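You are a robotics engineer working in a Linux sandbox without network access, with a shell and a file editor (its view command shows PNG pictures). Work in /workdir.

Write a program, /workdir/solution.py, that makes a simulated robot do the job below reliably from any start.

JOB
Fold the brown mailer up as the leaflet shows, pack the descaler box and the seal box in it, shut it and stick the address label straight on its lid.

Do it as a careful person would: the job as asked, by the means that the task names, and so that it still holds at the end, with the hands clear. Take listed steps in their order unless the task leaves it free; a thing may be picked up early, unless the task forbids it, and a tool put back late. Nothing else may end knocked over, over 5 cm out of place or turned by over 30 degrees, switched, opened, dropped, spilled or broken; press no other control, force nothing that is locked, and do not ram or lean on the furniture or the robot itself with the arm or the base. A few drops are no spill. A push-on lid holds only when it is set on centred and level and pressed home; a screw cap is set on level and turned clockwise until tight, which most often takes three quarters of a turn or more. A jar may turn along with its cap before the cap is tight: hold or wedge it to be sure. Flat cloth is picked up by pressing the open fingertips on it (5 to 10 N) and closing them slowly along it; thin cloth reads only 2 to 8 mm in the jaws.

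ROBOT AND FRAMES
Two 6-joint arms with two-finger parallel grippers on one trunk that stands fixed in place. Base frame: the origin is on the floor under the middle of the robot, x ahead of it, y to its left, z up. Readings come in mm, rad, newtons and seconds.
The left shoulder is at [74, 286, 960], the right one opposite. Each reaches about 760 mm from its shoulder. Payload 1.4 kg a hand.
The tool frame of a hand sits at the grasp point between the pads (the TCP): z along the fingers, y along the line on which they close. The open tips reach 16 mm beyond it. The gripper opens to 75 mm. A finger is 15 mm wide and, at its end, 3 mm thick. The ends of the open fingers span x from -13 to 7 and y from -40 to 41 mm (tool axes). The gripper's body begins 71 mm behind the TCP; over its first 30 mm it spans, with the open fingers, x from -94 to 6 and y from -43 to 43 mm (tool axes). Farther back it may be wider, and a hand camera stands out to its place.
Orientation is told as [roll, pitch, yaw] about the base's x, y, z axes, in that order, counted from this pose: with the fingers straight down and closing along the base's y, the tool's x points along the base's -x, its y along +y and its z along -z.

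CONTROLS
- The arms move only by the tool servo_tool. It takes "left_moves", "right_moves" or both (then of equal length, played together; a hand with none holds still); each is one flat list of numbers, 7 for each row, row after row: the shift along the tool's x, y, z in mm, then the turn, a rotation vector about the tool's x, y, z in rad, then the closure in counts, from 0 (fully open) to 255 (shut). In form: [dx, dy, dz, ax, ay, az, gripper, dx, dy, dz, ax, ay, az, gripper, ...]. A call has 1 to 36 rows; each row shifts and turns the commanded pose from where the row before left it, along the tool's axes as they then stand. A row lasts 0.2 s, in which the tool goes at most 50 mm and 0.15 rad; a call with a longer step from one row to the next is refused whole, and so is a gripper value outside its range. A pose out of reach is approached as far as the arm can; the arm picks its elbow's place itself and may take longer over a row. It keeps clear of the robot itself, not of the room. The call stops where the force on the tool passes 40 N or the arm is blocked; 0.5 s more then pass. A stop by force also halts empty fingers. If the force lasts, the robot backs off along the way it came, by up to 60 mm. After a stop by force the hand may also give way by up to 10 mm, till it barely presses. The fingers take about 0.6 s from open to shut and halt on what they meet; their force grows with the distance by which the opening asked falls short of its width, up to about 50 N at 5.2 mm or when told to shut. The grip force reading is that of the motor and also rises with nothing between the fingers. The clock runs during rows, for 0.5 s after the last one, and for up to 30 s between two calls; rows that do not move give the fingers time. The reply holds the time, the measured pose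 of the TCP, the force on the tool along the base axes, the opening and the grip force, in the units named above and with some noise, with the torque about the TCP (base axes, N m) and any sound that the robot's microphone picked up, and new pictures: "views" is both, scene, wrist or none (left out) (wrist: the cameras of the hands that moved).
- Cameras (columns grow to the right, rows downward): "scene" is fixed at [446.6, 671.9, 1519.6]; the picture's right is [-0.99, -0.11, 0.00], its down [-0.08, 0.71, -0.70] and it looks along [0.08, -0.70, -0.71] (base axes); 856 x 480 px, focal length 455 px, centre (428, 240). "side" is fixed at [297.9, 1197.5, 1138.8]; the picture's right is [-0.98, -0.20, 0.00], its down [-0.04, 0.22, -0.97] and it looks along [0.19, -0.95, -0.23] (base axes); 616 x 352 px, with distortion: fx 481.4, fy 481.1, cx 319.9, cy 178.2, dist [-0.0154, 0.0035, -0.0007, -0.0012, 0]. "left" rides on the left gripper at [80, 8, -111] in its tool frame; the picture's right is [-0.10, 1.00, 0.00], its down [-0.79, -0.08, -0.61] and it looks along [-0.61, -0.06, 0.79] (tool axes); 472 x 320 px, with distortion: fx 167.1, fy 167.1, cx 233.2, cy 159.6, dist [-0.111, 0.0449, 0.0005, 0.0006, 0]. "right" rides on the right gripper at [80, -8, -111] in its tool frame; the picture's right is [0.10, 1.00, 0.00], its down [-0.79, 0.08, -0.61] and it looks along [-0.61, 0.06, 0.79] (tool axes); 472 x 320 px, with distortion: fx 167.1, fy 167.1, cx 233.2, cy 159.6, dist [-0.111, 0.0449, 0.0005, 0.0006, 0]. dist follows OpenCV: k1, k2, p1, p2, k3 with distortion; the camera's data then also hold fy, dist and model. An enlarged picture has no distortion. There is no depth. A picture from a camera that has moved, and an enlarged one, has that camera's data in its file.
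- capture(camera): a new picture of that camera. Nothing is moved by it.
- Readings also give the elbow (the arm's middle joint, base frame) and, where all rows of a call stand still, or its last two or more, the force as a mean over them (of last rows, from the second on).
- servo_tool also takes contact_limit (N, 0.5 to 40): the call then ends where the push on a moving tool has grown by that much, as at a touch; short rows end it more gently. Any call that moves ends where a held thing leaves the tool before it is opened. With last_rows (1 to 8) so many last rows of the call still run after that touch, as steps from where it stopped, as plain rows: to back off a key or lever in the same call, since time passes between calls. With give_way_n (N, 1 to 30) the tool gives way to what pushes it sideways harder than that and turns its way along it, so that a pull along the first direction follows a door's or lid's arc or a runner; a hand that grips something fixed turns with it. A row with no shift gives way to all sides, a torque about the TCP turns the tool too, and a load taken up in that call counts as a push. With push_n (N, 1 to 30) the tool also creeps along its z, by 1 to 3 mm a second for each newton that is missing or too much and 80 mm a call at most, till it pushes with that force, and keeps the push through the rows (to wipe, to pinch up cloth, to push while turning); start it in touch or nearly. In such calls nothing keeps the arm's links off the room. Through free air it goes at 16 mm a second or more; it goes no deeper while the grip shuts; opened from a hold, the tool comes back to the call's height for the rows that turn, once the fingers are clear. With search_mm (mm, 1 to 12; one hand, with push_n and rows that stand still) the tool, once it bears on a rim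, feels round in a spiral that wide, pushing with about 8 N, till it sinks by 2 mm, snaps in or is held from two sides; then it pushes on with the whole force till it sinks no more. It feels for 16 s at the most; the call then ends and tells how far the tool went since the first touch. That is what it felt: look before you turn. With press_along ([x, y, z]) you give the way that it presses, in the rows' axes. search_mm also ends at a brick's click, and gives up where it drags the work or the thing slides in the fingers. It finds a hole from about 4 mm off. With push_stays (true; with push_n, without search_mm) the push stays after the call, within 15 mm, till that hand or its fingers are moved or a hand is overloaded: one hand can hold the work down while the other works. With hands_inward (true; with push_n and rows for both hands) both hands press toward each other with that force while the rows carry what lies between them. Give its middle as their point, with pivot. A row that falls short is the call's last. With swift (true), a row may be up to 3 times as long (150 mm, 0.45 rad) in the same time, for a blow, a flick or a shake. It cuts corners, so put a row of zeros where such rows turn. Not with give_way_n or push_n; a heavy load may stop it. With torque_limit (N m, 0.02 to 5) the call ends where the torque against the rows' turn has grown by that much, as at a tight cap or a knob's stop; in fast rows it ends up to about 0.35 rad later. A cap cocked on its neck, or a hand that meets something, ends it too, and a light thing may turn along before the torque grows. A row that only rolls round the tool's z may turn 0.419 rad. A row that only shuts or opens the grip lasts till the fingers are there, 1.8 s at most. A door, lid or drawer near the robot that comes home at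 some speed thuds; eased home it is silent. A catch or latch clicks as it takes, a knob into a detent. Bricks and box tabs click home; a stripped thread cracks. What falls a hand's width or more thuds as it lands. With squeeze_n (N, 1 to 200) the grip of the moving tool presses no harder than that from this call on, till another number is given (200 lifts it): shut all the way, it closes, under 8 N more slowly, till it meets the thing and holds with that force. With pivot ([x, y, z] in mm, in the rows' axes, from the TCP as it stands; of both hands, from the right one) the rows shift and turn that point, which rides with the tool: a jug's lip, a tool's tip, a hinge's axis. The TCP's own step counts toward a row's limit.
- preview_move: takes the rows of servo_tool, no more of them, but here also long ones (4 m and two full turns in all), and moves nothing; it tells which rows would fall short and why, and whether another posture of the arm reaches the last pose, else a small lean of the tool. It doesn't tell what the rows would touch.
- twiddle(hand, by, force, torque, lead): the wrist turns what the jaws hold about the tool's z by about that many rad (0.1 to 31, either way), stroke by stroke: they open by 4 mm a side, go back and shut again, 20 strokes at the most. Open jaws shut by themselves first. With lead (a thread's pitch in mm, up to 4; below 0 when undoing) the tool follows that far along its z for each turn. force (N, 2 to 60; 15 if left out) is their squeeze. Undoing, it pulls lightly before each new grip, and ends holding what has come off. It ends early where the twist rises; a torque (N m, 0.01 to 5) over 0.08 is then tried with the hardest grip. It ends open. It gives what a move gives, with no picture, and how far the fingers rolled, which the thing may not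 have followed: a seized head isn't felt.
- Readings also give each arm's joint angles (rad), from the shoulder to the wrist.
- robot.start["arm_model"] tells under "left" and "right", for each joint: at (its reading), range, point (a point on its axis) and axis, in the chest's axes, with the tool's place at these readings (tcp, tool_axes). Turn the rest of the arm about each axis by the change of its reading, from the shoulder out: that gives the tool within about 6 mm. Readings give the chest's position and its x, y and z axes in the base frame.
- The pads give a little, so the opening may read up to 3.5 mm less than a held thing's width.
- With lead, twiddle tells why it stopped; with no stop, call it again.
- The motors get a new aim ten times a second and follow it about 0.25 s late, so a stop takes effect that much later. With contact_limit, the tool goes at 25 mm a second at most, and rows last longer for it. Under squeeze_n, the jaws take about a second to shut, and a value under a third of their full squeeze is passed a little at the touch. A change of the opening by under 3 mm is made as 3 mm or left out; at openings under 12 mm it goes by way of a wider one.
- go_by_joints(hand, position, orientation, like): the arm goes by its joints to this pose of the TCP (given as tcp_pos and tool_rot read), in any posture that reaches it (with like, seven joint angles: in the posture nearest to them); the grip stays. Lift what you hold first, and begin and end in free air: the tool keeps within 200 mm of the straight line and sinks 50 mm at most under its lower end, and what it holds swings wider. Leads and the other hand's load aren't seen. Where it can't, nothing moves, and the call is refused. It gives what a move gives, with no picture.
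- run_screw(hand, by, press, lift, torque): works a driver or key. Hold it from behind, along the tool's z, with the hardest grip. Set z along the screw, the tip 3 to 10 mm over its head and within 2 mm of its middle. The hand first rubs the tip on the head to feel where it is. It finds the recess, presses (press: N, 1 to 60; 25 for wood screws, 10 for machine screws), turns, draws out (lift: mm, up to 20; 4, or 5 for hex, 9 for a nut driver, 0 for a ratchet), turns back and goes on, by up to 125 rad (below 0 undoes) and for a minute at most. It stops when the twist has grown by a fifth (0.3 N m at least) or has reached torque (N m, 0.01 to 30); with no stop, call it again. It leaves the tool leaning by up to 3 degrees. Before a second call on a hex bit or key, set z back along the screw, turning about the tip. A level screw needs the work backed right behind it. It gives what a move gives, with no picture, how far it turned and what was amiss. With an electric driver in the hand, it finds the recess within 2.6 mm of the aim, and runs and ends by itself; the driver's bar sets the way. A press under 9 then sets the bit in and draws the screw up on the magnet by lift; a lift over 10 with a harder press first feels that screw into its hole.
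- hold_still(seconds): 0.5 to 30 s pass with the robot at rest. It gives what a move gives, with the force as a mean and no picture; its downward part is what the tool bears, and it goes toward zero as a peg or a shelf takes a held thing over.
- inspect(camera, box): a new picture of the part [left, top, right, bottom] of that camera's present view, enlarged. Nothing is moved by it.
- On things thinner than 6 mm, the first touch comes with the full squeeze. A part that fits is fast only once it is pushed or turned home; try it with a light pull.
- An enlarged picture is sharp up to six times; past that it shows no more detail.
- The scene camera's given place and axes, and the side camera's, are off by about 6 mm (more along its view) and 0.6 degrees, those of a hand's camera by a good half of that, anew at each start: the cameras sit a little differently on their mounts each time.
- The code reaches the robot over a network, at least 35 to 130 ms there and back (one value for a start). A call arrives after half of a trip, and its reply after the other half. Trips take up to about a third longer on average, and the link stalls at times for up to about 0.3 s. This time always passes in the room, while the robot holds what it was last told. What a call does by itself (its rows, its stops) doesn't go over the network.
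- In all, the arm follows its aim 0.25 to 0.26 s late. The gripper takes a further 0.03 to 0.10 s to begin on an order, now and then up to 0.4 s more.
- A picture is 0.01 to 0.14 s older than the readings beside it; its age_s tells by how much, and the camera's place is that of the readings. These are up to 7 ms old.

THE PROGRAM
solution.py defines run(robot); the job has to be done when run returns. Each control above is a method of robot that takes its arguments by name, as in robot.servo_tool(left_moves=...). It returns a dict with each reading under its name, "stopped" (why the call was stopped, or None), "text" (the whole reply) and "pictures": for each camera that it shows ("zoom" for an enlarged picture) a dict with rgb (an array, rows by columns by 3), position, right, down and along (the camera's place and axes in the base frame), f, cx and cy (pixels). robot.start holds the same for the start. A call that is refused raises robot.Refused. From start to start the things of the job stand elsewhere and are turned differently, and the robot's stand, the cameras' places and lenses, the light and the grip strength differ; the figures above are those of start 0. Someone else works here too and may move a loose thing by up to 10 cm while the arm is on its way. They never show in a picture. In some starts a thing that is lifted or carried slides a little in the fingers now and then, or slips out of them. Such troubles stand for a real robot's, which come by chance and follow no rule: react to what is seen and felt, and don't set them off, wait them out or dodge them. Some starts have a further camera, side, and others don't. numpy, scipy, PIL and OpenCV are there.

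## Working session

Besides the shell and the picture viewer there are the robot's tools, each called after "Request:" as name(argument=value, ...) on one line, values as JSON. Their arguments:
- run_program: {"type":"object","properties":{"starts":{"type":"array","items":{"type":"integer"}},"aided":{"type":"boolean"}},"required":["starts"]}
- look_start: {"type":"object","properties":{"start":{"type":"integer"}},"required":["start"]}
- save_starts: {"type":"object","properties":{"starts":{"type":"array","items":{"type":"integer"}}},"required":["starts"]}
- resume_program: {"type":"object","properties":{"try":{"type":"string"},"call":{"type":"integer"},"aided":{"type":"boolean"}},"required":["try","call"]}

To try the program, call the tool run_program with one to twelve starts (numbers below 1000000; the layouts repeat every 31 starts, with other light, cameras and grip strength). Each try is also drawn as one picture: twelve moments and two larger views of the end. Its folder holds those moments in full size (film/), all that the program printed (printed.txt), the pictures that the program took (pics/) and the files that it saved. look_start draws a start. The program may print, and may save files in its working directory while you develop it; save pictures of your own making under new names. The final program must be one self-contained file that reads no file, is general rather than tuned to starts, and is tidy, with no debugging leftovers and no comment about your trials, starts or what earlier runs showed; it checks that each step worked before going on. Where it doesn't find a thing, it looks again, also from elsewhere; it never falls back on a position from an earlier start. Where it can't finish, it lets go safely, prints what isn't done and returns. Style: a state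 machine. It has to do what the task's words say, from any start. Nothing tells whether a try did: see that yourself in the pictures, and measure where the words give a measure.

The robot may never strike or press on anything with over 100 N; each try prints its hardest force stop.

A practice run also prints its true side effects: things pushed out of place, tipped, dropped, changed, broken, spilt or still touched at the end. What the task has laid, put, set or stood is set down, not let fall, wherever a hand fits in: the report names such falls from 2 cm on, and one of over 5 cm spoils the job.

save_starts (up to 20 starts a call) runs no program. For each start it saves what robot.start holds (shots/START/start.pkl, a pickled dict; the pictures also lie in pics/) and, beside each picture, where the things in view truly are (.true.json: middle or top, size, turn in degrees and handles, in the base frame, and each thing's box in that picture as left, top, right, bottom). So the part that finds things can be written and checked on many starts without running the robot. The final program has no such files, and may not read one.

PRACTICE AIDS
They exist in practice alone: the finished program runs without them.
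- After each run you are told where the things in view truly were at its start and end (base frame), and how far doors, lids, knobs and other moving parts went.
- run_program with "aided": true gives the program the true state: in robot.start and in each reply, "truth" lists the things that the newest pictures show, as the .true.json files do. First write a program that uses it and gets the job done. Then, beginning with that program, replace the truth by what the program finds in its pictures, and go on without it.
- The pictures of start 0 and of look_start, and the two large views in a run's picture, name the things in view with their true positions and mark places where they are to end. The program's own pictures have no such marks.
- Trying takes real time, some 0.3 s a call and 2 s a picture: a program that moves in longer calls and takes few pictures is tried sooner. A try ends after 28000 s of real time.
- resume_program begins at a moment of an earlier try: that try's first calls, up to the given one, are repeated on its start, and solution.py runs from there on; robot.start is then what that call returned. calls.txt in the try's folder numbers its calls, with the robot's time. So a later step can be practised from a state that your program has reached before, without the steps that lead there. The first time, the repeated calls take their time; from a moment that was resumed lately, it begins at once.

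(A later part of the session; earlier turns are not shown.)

```bash
cd /workdir && ls && wc -l src/*.py && cat solution.py
```

```text
fit.py
layouts.json
mock.py
mont.py
old
pics
plot.py
rect.py
runs
scan.py
shots
solution.py
src
start0
state_a.pkl
state_b.pkl
t_vis.py
truepose.json
  293 src/arms.py
  221 src/cameras.py
   67 src/dev.py
   71 src/geometry.py
  192 src/job.py
   71 src/mailer.py
  190 src/seeing.py
  205 src/skills.py
 1310 total
import sys; sys.path.insert(0,'/workdir/src')
from dev import *
@experiment
def run(d):
    d.restore('040_start0','F');H=d.hands
    d.park('right')
    d.touching=('front',)
    d.grip_wall('left','front',(-62,-101),.27*U)
    d.bend('left','front',90);d.note_hold('left',vec(-62,-61.5,0))
    d.touching=tuple(PANELS);d.carry('left',Frame(412,300,-92));d.show('carried','left');d.touching=('front',)
    d.look({'back':8,'lid':8},8)
    d.touching=('front','right back ear');d.fold_ear('right','right back ear',((45,18,15),(45,42,35)));d.show('ear1','left','right')
    d.touching=('front','right front ear');d.fold_ear('right','right front ear',((50,20,25),(50,28,25)));d.show('ear2','left','right')
    d.follow();d.look({'back':8,'lid':8,'right front ear':12,'right back ear':12},4)
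    d.checkpoint('E')
    d.touching=tuple(PANELS);d.carry('left',Frame(400,335,-86))
    d.touching=('front','right inner','right outer','right rim')
    d.raise_side('right',Frame(395,238,-78));d.show('released');d.snap('side')
    d.look({'back':8,'lid':8,'right outer':10,'right rim':20},4);d.checkpoint('S')
```

```bash
cd /workdir && cat src/geometry.py src/arms.py src/mailer.py
```

```text
import cv2
import numpy as np
from scipy.ndimage import gaussian_filter1d, map_coordinates
from scipy.optimize import least_squares
from scipy.spatial.transform import Rotation

# ---------------------------------------------------------------- geometry (mm, N; degrees where named so)

TABLE = 740.0
X, Y, Z = np.eye(3)


def vec(*values):
    return np.array(values, float)


def unit(v):
    return np.asarray(v, float) / np.linalg.norm(v)


def rotation(vector):
    return cv2.Rodrigues(np.array(vector, float))[0]


def rotation_vector(matrix):
    return Rotation.from_matrix(matrix).as_rotvec()


def about(axis, degrees):
    return rotation(unit(axis) * np.radians(degrees))


def polar(degrees):
    return np.cos(np.radians(degrees)), np.sin(np.radians(degrees))


def wrap(degrees, period=360.0):
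    return (degrees + period / 2) % period - period / 2


def tool_axes(fingers, flat_side):
    """Axes of a hand whose fingers point one way and whose flat (camera) side faces another."""
    z = unit(fingers)
    x = unit(flat_side - z * (z @ flat_side))
    return np.column_stack([x, np.cross(z, x), z])


class Frame:
    """A place on the table: an origin, turned about the vertical by yaw degrees."""

    def __init__(self, x, y, yaw, z=TABLE):
        self.origin, self.yaw, self.axes = vec(x, y, z), float(yaw), about(Z, yaw)

    def __call__(self, *point):
        return self.origin + np.asarray(point if len(point) == 3 else point[0], float) @ self.axes.T

    def local(self, point):
        return (point - self.origin) @ self.axes

    def moved(self, dx, dy, turn):
        return Frame(self.origin[0] + dx, self.origin[1] + dy, self.yaw + turn, self.origin[2])

    def raised(self, height, pivot=(0, 0, 0), turn=np.eye(3)):
        """This place lifted off the table, and tilted about one of its points by a turn in its own axes."""
        other = Frame(0, 0, self.yaw)
        other.origin, other.axes = self(pivot - turn @ pivot) + height * Z, self.axes @ turn
        return other


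class Trouble(Exception):
    """A step did not go as it should."""
from geometry import *

# ---------------------------------------------------------------- the arms

SHOULDER = {"left": vec(60, 300, 960), "right": vec(60, -300, 960)}
UPPER_ARM, FOREARM, WRIST, HAND, HAND_OFFSET, ELBOW_BEND = 264.0, 252.3, 74.0, 166.5, 43.3, 0.2402
JOINT_LOW = vec(-2.583, -1.536, 0.49, -1.536, 0.035, -2.059)
JOINT_HIGH = vec(2.583, 2.059, 3.054, 1.536, 3.107, 2.059)
SERVO_GIVE = 1e-3 / vec(80, 80, 80, 10, 10, 10)  # rad per N mm, seen in the readings
LINK_GIVE = 1e-3 * np.radians([0.05, 0.03, 0.02, 0.55, 0.8, 0.6])  # rad per N mm, not seen in them
JOINT_PLAY = np.radians([0.12, 0.03, 0, 0, 0.03, 0.05])
MOST_STRAIN = 96.0  # an aim much farther than this from the tool counts as a blocked arm
BLOCKED = 4.5  # N, more than the joints' friction explains
OPEN = 75.0
TIP = vec(0, 0, 16)


def arm_points(side, q):
    """Tool position and axes, and the shoulder, elbow and two wrist points, at these joint angles."""
    out = vec(np.cos(q[0]), np.sin(q[0]), 0)
    across = vec(-out[1], out[0], 0)

    def link(angle):
        return np.sin(angle) * out + np.cos(angle) * Z

    pitch = q[1] + q[2] + q[3]
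    shoulder = SHOULDER[side] + 20 * out
    elbow = shoulder + UPPER_ARM * link(q[1])
    wrist = elbow + FOREARM * link(q[1] + q[2] - ELBOW_BEND)
    knuckle = wrist + WRIST * link(pitch)
    z = link(pitch) * np.sin(q[4]) - across * np.cos(q[4])
    y0 = link(pitch) * np.cos(q[4]) + across * np.sin(q[4])
    x0 = link(pitch + np.pi / 2)
    x, y = x0 * np.cos(q[5]) + y0 * np.sin(q[5]), y0 * np.cos(q[5]) - x0 * np.sin(q[5])
    return knuckle + HAND * z + HAND_OFFSET * x, np.array([x, y, z]).T, (shoulder, elbow, wrist, knuckle)


def arm_joints(side, position, axes, straightest=0.0):
    """Joint angles that put the tool there; for a pose too far away the elbow is as straight as is allowed."""
    x, z = axes[:, 0], axes[:, 2]
    knuckle = position - HAND * z - HAND_OFFSET * x - SHOULDER[side]
    heading = np.arctan2(knuckle[1], knuckle[0])
    out = vec(np.cos(heading), np.sin(heading), 0)
    across = vec(-out[1], out[0], 0)
    pitch = np.arctan2(z @ out, z[2]) % (2 * np.pi)
    swing = np.arccos(np.clip(-z @ across, -1, 1))
    r, h = knuckle @ out - 20 - WRIST * np.sin(pitch), knuckle[2] - WRIST * np.cos(pitch)
    elbow = np.arccos(np.clip((r * r + h * h - UPPER_ARM**2 - FOREARM**2) / (2 * UPPER_ARM * FOREARM), -1, np.cos(straightest)))
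    lift = np.arctan2(r, h) - np.arctan2(FOREARM * np.sin(elbow), UPPER_ARM + FOREARM * np.cos(elbow))
    x0 = np.cos(pitch) * out - np.sin(pitch) * Z
    y0 = (np.sin(pitch) * out + np.cos(pitch) * Z) * np.cos(swing) + across * np.sin(swing)
    return vec(heading, lift, elbow + ELBOW_BEND, pitch - lift - elbow - ELBOW_BEND, swing, np.arctan2(x @ y0, x @ x0))


def joint_room(q):
    return min((q - JOINT_LOW).min(), (JOINT_HIGH - q).min())


def jacobian(side, q, at):
    """Motion (shift over turn) of a point of the tool for each joint."""
    position, axes, (shoulder, elbow, wrist, knuckle) = arm_points(side, q)
    across = vec(-np.sin(q[0]), np.cos(q[0]), 0)
    spin = np.array([Z, across, across, across, np.cross(knuckle - wrist, across) / WRIST, axes[:, 2]])
    levers = position + axes @ at - np.array([SHOULDER[side], shoulder, elbow, wrist, knuckle, knuckle])
    return np.vstack([np.cross(spin, levers).T, spin.T])


def sag(side, q):
    """How far the hand's weight bends the wrist."""
    return LINK_GIVE * vec(0, 0, 0, 1, 1, 0) * jacobian(side, q, vec(-30, 0, -120))[2] * -8.8


def arm_spheres(side, q, gap):
    """Rows of x, y, z, radius that cover an arm."""
    position, axes, (shoulder, elbow, wrist, knuckle) = arm_points(side, q)
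    back = np.cross(knuckle - wrist, vec(-np.sin(q[0]), np.cos(q[0]), 0)) / WRIST
    rods = [(shoulder, elbow, 42, 7), (elbow, wrist, 40, 8), (wrist, knuckle, 34, 3),
            (knuckle + 25 * back, knuckle + 60 * back, 32, 2), (wrist + 25 * back, wrist + 55 * back, 28, 2)]
    hand = [((-43, 0, -180), (-43, 0, -100), 30, 4), ((0, 0, -118), (70, 0, -118), 12, 4), ((87, 0, -118),) * 2 + (22, 1)]
    hand += [((-82, y, -78), (-8, y, -78), 17, 4) for y in (-28, 0, 28)]
    for s in (-1, 1):
        y = s * gap / 2
        hand += [((-88, y + s * 13, -58), (-6, y + s * 13, -58), 15, 5), ((-50, y + s * 9, -40), (-4, y + s * 9, -36), 12, 3),
                 ((-22, y + s * 6, -16), (-2, y + s * 6, -16), 10, 2), ((-6, y + s * 3, -2), (0, y + s, 10), 8, 2)]
    rods += [(position + axes @ a, position + axes @ b, r, n) for a, b, r, n in hand]
    return np.vstack([np.c_[np.linspace(a, b, n), np.full(n, r)] for a, b, r, n in rods])


def gap_between(a, b):
    return (np.linalg.norm(a[:, None, :3] - b[None, :, :3], axis=2) - a[:, None, 3] - b[None, :, 3]).min()


def gap_to_trunk(spheres):
    s = spheres[5:]
    return (np.hypot(np.maximum(s[:, 0] - 178, 0), np.maximum(abs(s[:, 2] - 850) - 50, 0)) - s[:, 3]).min()


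class Goal:
    """Where a point of the tool is to be, how the tool is turned, its opening, and the force it exerts there."""

    def __init__(self, point, axes, gap=0.0, at=TIP, force=(0, 0, 0)):
        self.point, self.axes, self.gap = np.array(point, float), axes, float(gap)
        self.at, self.force = np.array(at, float), np.array(force, float)

    @property
    def position(self):
        return self.point - self.axes @ self.at

    def but(self, **changes):
        return Goal(**{**vars(self), **changes})

    def shifted(self, shift, **changes):
        return self.but(point=self.point + shift, **changes)

    def held_at(self, at):
        return self.but(point=self.position + self.axes @ at, at=at)

    def turned(self, centre, turn, **changes):
        return self.but(point=centre + turn @ (self.point - centre), axes=turn @ self.axes).but(**changes)

    def carried(self, start, end, **changes):
        """This goal, moved along with a thing from one frame to another."""
        return self.but(point=end(start.local(self.point)), axes=end.axes @ start.axes.T @ self.axes, **changes)

    def toward(self, other, t):
        start = self.held_at(other.at)
        return other.but(point=start.point + t * (other.point - start.point), force=start.force + t * (other.force - start.force),
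                         axes=start.axes @ rotation(t * rotation_vector(start.axes.T @ other.axes)))


class Arm:
    """One arm: its readings, its present aim, and how its true pose differs from the read one."""

    def __init__(self, side, reply):
        self.side = side
        self.errors = np.zeros(17)  # joint zeros, shift and tilt of the shoulder, shift and turn of the camera
        self.read(reply)
        self.resync()

    def read(self, reply):
        axes = Rotation.from_euler("xyz", reply[self.side + "_tool_rot"]).as_matrix() * [-1, 1, -1]
        self.joints = arm_joints(self.side, vec(*reply[self.side + "_tcp_pos"]), axes)
        self.gap = reply[self.side + "_finger_gap"]

    def resync(self):
        self.aim, self.trim = self.joints.copy(), np.zeros(6)
        self.goal = Goal(*self.pose(), gap=getattr(self, "goal", self).gap, at=np.zeros(3))

    def bent(self, joints):
        strain = self.aim - joints
        return joints + sag(self.side, joints) - strain * LINK_GIVE / SERVO_GIVE - JOINT_PLAY * np.tanh(strain / 0.003)

    def pose_at(self, bent, errors):
        position, axes, _ = arm_points(self.side, bent + errors[:6])
        tilt, base = rotation([*errors[9:11], 0]), SHOULDER[self.side]
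        return base + errors[6:9] + tilt @ (position - base), tilt @ axes

    def pose(self):
        return self.pose_at(self.bent(self.joints), self.errors)

    def point(self, at=TIP):
        position, axes = self.pose()
        return position + axes @ at

    def joints_for(self, goal):
        tilt, base = rotation([*self.errors[9:11], 0]), SHOULDER[self.side]
        q = arm_joints(self.side, base + (goal.position - base - self.errors[6:9]) @ tilt, tilt.T @ goal.axes, 0.29) - self.errors[:6]
        return q - sag(self.side, q)

    def aim_for(self, goal):
        q = self.joints_for(goal)
        lever = jacobian(self.side, q, goal.at)[:3]
        torques = goal.force @ lever
        strain = np.linalg.norm(lever @ (SERVO_GIVE * torques))
        aim = q + (SERVO_GIVE + LINK_GIVE) * torques * MOST_STRAIN / max(strain, MOST_STRAIN) + self.trim
        return np.clip(aim, JOINT_LOW + 0.01, JOINT_HIGH - 0.01)

    def goal_at(self, joints, **rest):
        return Goal(*self.pose_at(joints + sag(self.side, joints), self.errors), at=np.zeros(3), **rest)

    def reaches(self, goal):
        """Whether the arm comes at least near to a goal."""
        joints = self.joints_for(goal)
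        return joint_room(joints) > -0.15 and np.linalg.norm(self.goal_at(joints).position - goal.position) < 20

    def push(self):
        """The force that the tool exerts, reckoned from how far the joints stay behind their aim."""
        weight = 1 / vec(1, 1.5, 1.5, 0.25, 0.15, 0.15)
        lever = jacobian(self.side, self.joints, self.goal.at)[:3].T
        return np.linalg.lstsq(lever * weight[:, None], (self.aim - self.joints) / SERVO_GIVE * weight, rcond=None)[0]

    def miss(self, pressed=()):
        """Shift and turn from the true pose to the goal, without the shift along the directions pressed."""
        position, axes = self.pose()
        shift = self.goal.point - position - axes @ self.goal.at
        for direction in pressed:
            shift -= unit(direction) * (shift @ unit(direction))
        return np.r_[shift, rotation_vector(self.goal.axes @ axes.T)]

    def correct(self, pressed=(), gain=1.0):
        change = np.linalg.solve(jacobian(self.side, self.joints, self.goal.at), self.miss(pressed))
        limit = vec(0.04, 0.04, 0.05, 0.15, 0.15, 0.1)
        self.trim = np.clip(self.trim + gain * change, -limit, limit)


class Hands:
    """Moves both arms, in true coordinates."""

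    def __init__(self, robot):
        self.robot, self.heard = robot, ""
        self.arms = {side: Arm(side, robot.start) for side in SHOULDER}

    def __getitem__(self, side):
        return self.arms[side]

    def take(self, reply):
        for arm in self.arms.values():
            arm.read(reply)
        self.heard += reply["text"]
        return reply

    def move(self, speed=150.0, turn=35.0, dwell=0, options=None, **paths):
        """Each hand named goes straight from goal to goal; speed in mm and turn in degrees a second."""
        paths = {side: path if isinstance(path, list) else [path] for side, path in paths.items()}
        steps = {side: [] for side in paths}
        last = {side: self[side].goal for side in paths}
        for k in range(max(map(len, paths.values()))):
            goals = {side: path[min(k, len(path) - 1)] for side, path in paths.items()}
            seconds = 0.01
            for side, goal in goals.items():
                a, b = (arm_points(side, self[side].aim_for(g)) for g in (last[side], goal))
                seconds = max(seconds, np.linalg.norm(a[0] - b[0]) / speed,
                              np.degrees(np.linalg.norm(rotation_vector(a[1].T @ b[1]))) / turn)
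            count = int(np.ceil(seconds / 0.2))
            for side, goal in goals.items():
                steps[side] += [last[side].toward(goal, (i + 1) / count) for i in range(count)]
            last = goals
        self.play({side: goals + goals[-1:] * dwell for side, goals in steps.items()}, options or {})

    def play(self, steps, options):
        rows = []
        aims = {side: self[side].aim for side in steps}
        for goals in (dict(zip(steps, row)) for row in zip(*steps.values())):
            targets = {side: self[side].aim_for(goal) for side, goal in goals.items()}
            legs = {}
            for side in steps:
                if not self[side].reaches(goals[side]):
                    raise Trouble(f"the {side} hand cannot reach {goals[side].point.round()}")
                (p0, r0, _), (p1, r1, _) = arm_points(side, aims[side]), arm_points(side, targets[side])
                legs[side] = (p1 - p0) @ r0, rotation_vector(r0.T @ r1)
            count = int(max(max(np.linalg.norm(shift) / 49, np.linalg.norm(turn) / 0.148) for shift, turn in legs.values())) + 1
            for i in range(count):
                rows.append({side: ([*(shift @ rotation(turn * i / count) / count), *(turn / count),
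                                     round(255 * (1 - np.clip(goals[side].gap / OPEN, 0, 1)))],
                                    aims[side] + (targets[side] - aims[side]) * (i + 1) / count, goals[side])
                             for side, (shift, turn) in legs.items()})
                rows[-1]["whole"] = i == count - 1
            aims = targets
        while rows:
            size = max(i for i, row in enumerate(rows[:36]) if row["whole"]) + 1
            batch, rows = rows[:size], rows[size:]
            moves = {side + "_moves": [float(v) for row in batch for v in row[side][0]] for side in steps}
            reply = self.take(self.robot.servo_tool(views="none", **moves, **options))
            for side in steps:
                _, self[side].aim, self[side].goal = batch[-1][side]
            short = [key for key in reply if "out of reach" in key]
            if reply["stopped"] or short:
                for side in steps:
                    self[side].resync()
                raise Trouble(f"a move was cut short: {reply['stopped'] or reply[short[0]]}")

    def settle(self, side, pressed=(), within=0.7, tries=4):
        """Corrects the aim until the hand is at its goal, other than along the directions it presses."""
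        arm = self[side]
        for _ in range(tries):
            miss, trim = arm.miss(pressed), arm.trim
            if np.linalg.norm(miss[:3]) < within and np.linalg.norm(miss[3:]) < 0.02:
                break
            arm.correct(pressed)
            self.move(dwell=1, **{side: arm.goal})
            if (arm.push() - arm.goal.force) @ unit(miss[:3]) > BLOCKED:
                arm.trim = trim
                self.move(**{side: arm.goal})
                break

    def track(self, side, goals, pressed=(), speed=60.0):
        """Follows the goals one by one, correcting the aim on the way."""
        for goal in goals:
            self.move(speed=speed, **{side: goal})
            self[side].correct(pressed(goal) if callable(pressed) else pressed, gain=0.6)

    def wait(self, seconds=0.5):
        self.take(self.robot.hold_still(seconds=seconds))
from geometry import *

# ---------------------------------------------------------------- the mailer
# Its own axes: u to its right, v toward its lid, from the middle of its floor.

CARD = 3.0
WALL = 63.0
HALF_DEPTH, HALF_WIDTH, EAR_HINGE, WING_HINGE = 61.5, 98.3, 94.8, 87.0
LID_HINGE, FLAP_HINGE, FLAP_EDGE, SIDE_EDGE = 124.4, 244.6, 303.0, 230.3
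SIGN = {"left": -1, "right": 1}


def symmetric(half):
    return half + [(-u, v) for u, v in half[::-1]]


def panel_table():
    """name: (parent, a point of the hinge, the way in which the panel lies from it, corners)"""
    ear = [(EAR_HINGE, 64.5), (149, 64.5), (153, 68.5), (153, 106), (129, 120), (EAR_HINGE, 122)]
    wing = [(WING_HINGE, 128), (100, 131), (115, 140), (130, 158), (142, 178), (142, 220), (WING_HINGE, 238)]
    panels = {
        "floor": (None, (0, 0), Y, symmetric([(HALF_WIDTH, -HALF_DEPTH), (HALF_WIDTH, HALF_DEPTH)])),
        "front": ("floor", (0, -HALF_DEPTH), -Y, symmetric([(95, -LID_HINGE), (95, -HALF_DEPTH)])),
        "back": ("floor", (0, HALF_DEPTH), Y, symmetric([(95, HALF_DEPTH), (95, LID_HINGE)])),
        "lid": ("back", (0, LID_HINGE), Y, symmetric([(88, LID_HINGE), (88, FLAP_HINGE)])),
        "flap": ("lid", (0, FLAP_HINGE), Y, symmetric([(83, FLAP_HINGE), (83, 283), (77, 297), (63, FLAP_EDGE)])),
    }
    for side, s in SIGN.items():
        for name, parent, hinge, corners in (
                ("front ear", "front", EAR_HINGE, [(u, -v) for u, v in ear[::-1]]),
                ("back ear", "back", EAR_HINGE, ear),
                ("wing", "lid", WING_HINGE, wing),
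                ("outer", "floor", HALF_WIDTH, [(HALF_WIDTH, -63), (161.4, -63), (161.4, 63), (HALF_WIDTH, 63)]),
                ("rim", f"{side} outer", 161.4, [(161.4, -59), (168.2, -59), (168.2, 59), (161.4, 59)]),
                ("inner", f"{side} rim", 168.2, [(168.2, -59), (230, -56), (230, 56), (168.2, 59)])):
            panels[f"{side} {name}"] = parent, (s * hinge, 0), s * X, [(s * u, v) for u, v in corners[::s]]
    return panels


PANELS = panel_table()


def crease_length(panel):
    _, _, outward, corners = PANELS[panel]
    return np.ptp(np.array(corners) @ np.cross(outward, Z)[:2])


def panel_poses(angles):
    """For each panel the turn and shift that take its points from the flat blank to the folded mailer."""
    poses = {}
    for name, (parent, hinge, outward, _) in PANELS.items():
        turn, shift = poses.get(parent, (np.eye(3), np.zeros(3)))
        fold, pivot = about(np.cross(outward, Z), angles.get(name, 0.0)), vec(*hinge, CARD / 2)
        poses[name] = turn @ fold, shift + turn @ (pivot - fold @ pivot)
    return poses


def blank_outline(step=3.0):
    """Points on the flat blank's upper edge, and the way along the edge (card on the left) at each."""
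    lines = [[(11, -124.4), (95, -124.4)], [(95, -122), (129, -120), (153, -106), (153, -68.5)],
             [(168.2, -59), (230, -56), (230, -48)], [(230, -17), (230, 17)], [(230, 48), (230, 56), (168.2, 59)],
             [(153, 68.5), (153, 106), (129, 120), (105, 121.4)], [(115, 140), (130, 158), (142, 178), (142, 220), (90, 237)],
             [(83, 247), (83, 283), (77, 297), (63, 303), (0, 303)]]
    points, ways = [], []
    for line in lines + [[(-u, v) for u, v in line[::-1]] for line in lines]:
        for a, b in zip(line, line[1:]):
            a, b = vec(*a, CARD), vec(*b, CARD)
            count = max(1, int(np.linalg.norm(b - a) / step))
            points += [a + (b - a) * (i + 0.5) / count for i in range(count)]
            ways += [unit(b - a)] * count
    return np.array(points), np.array(ways)
```

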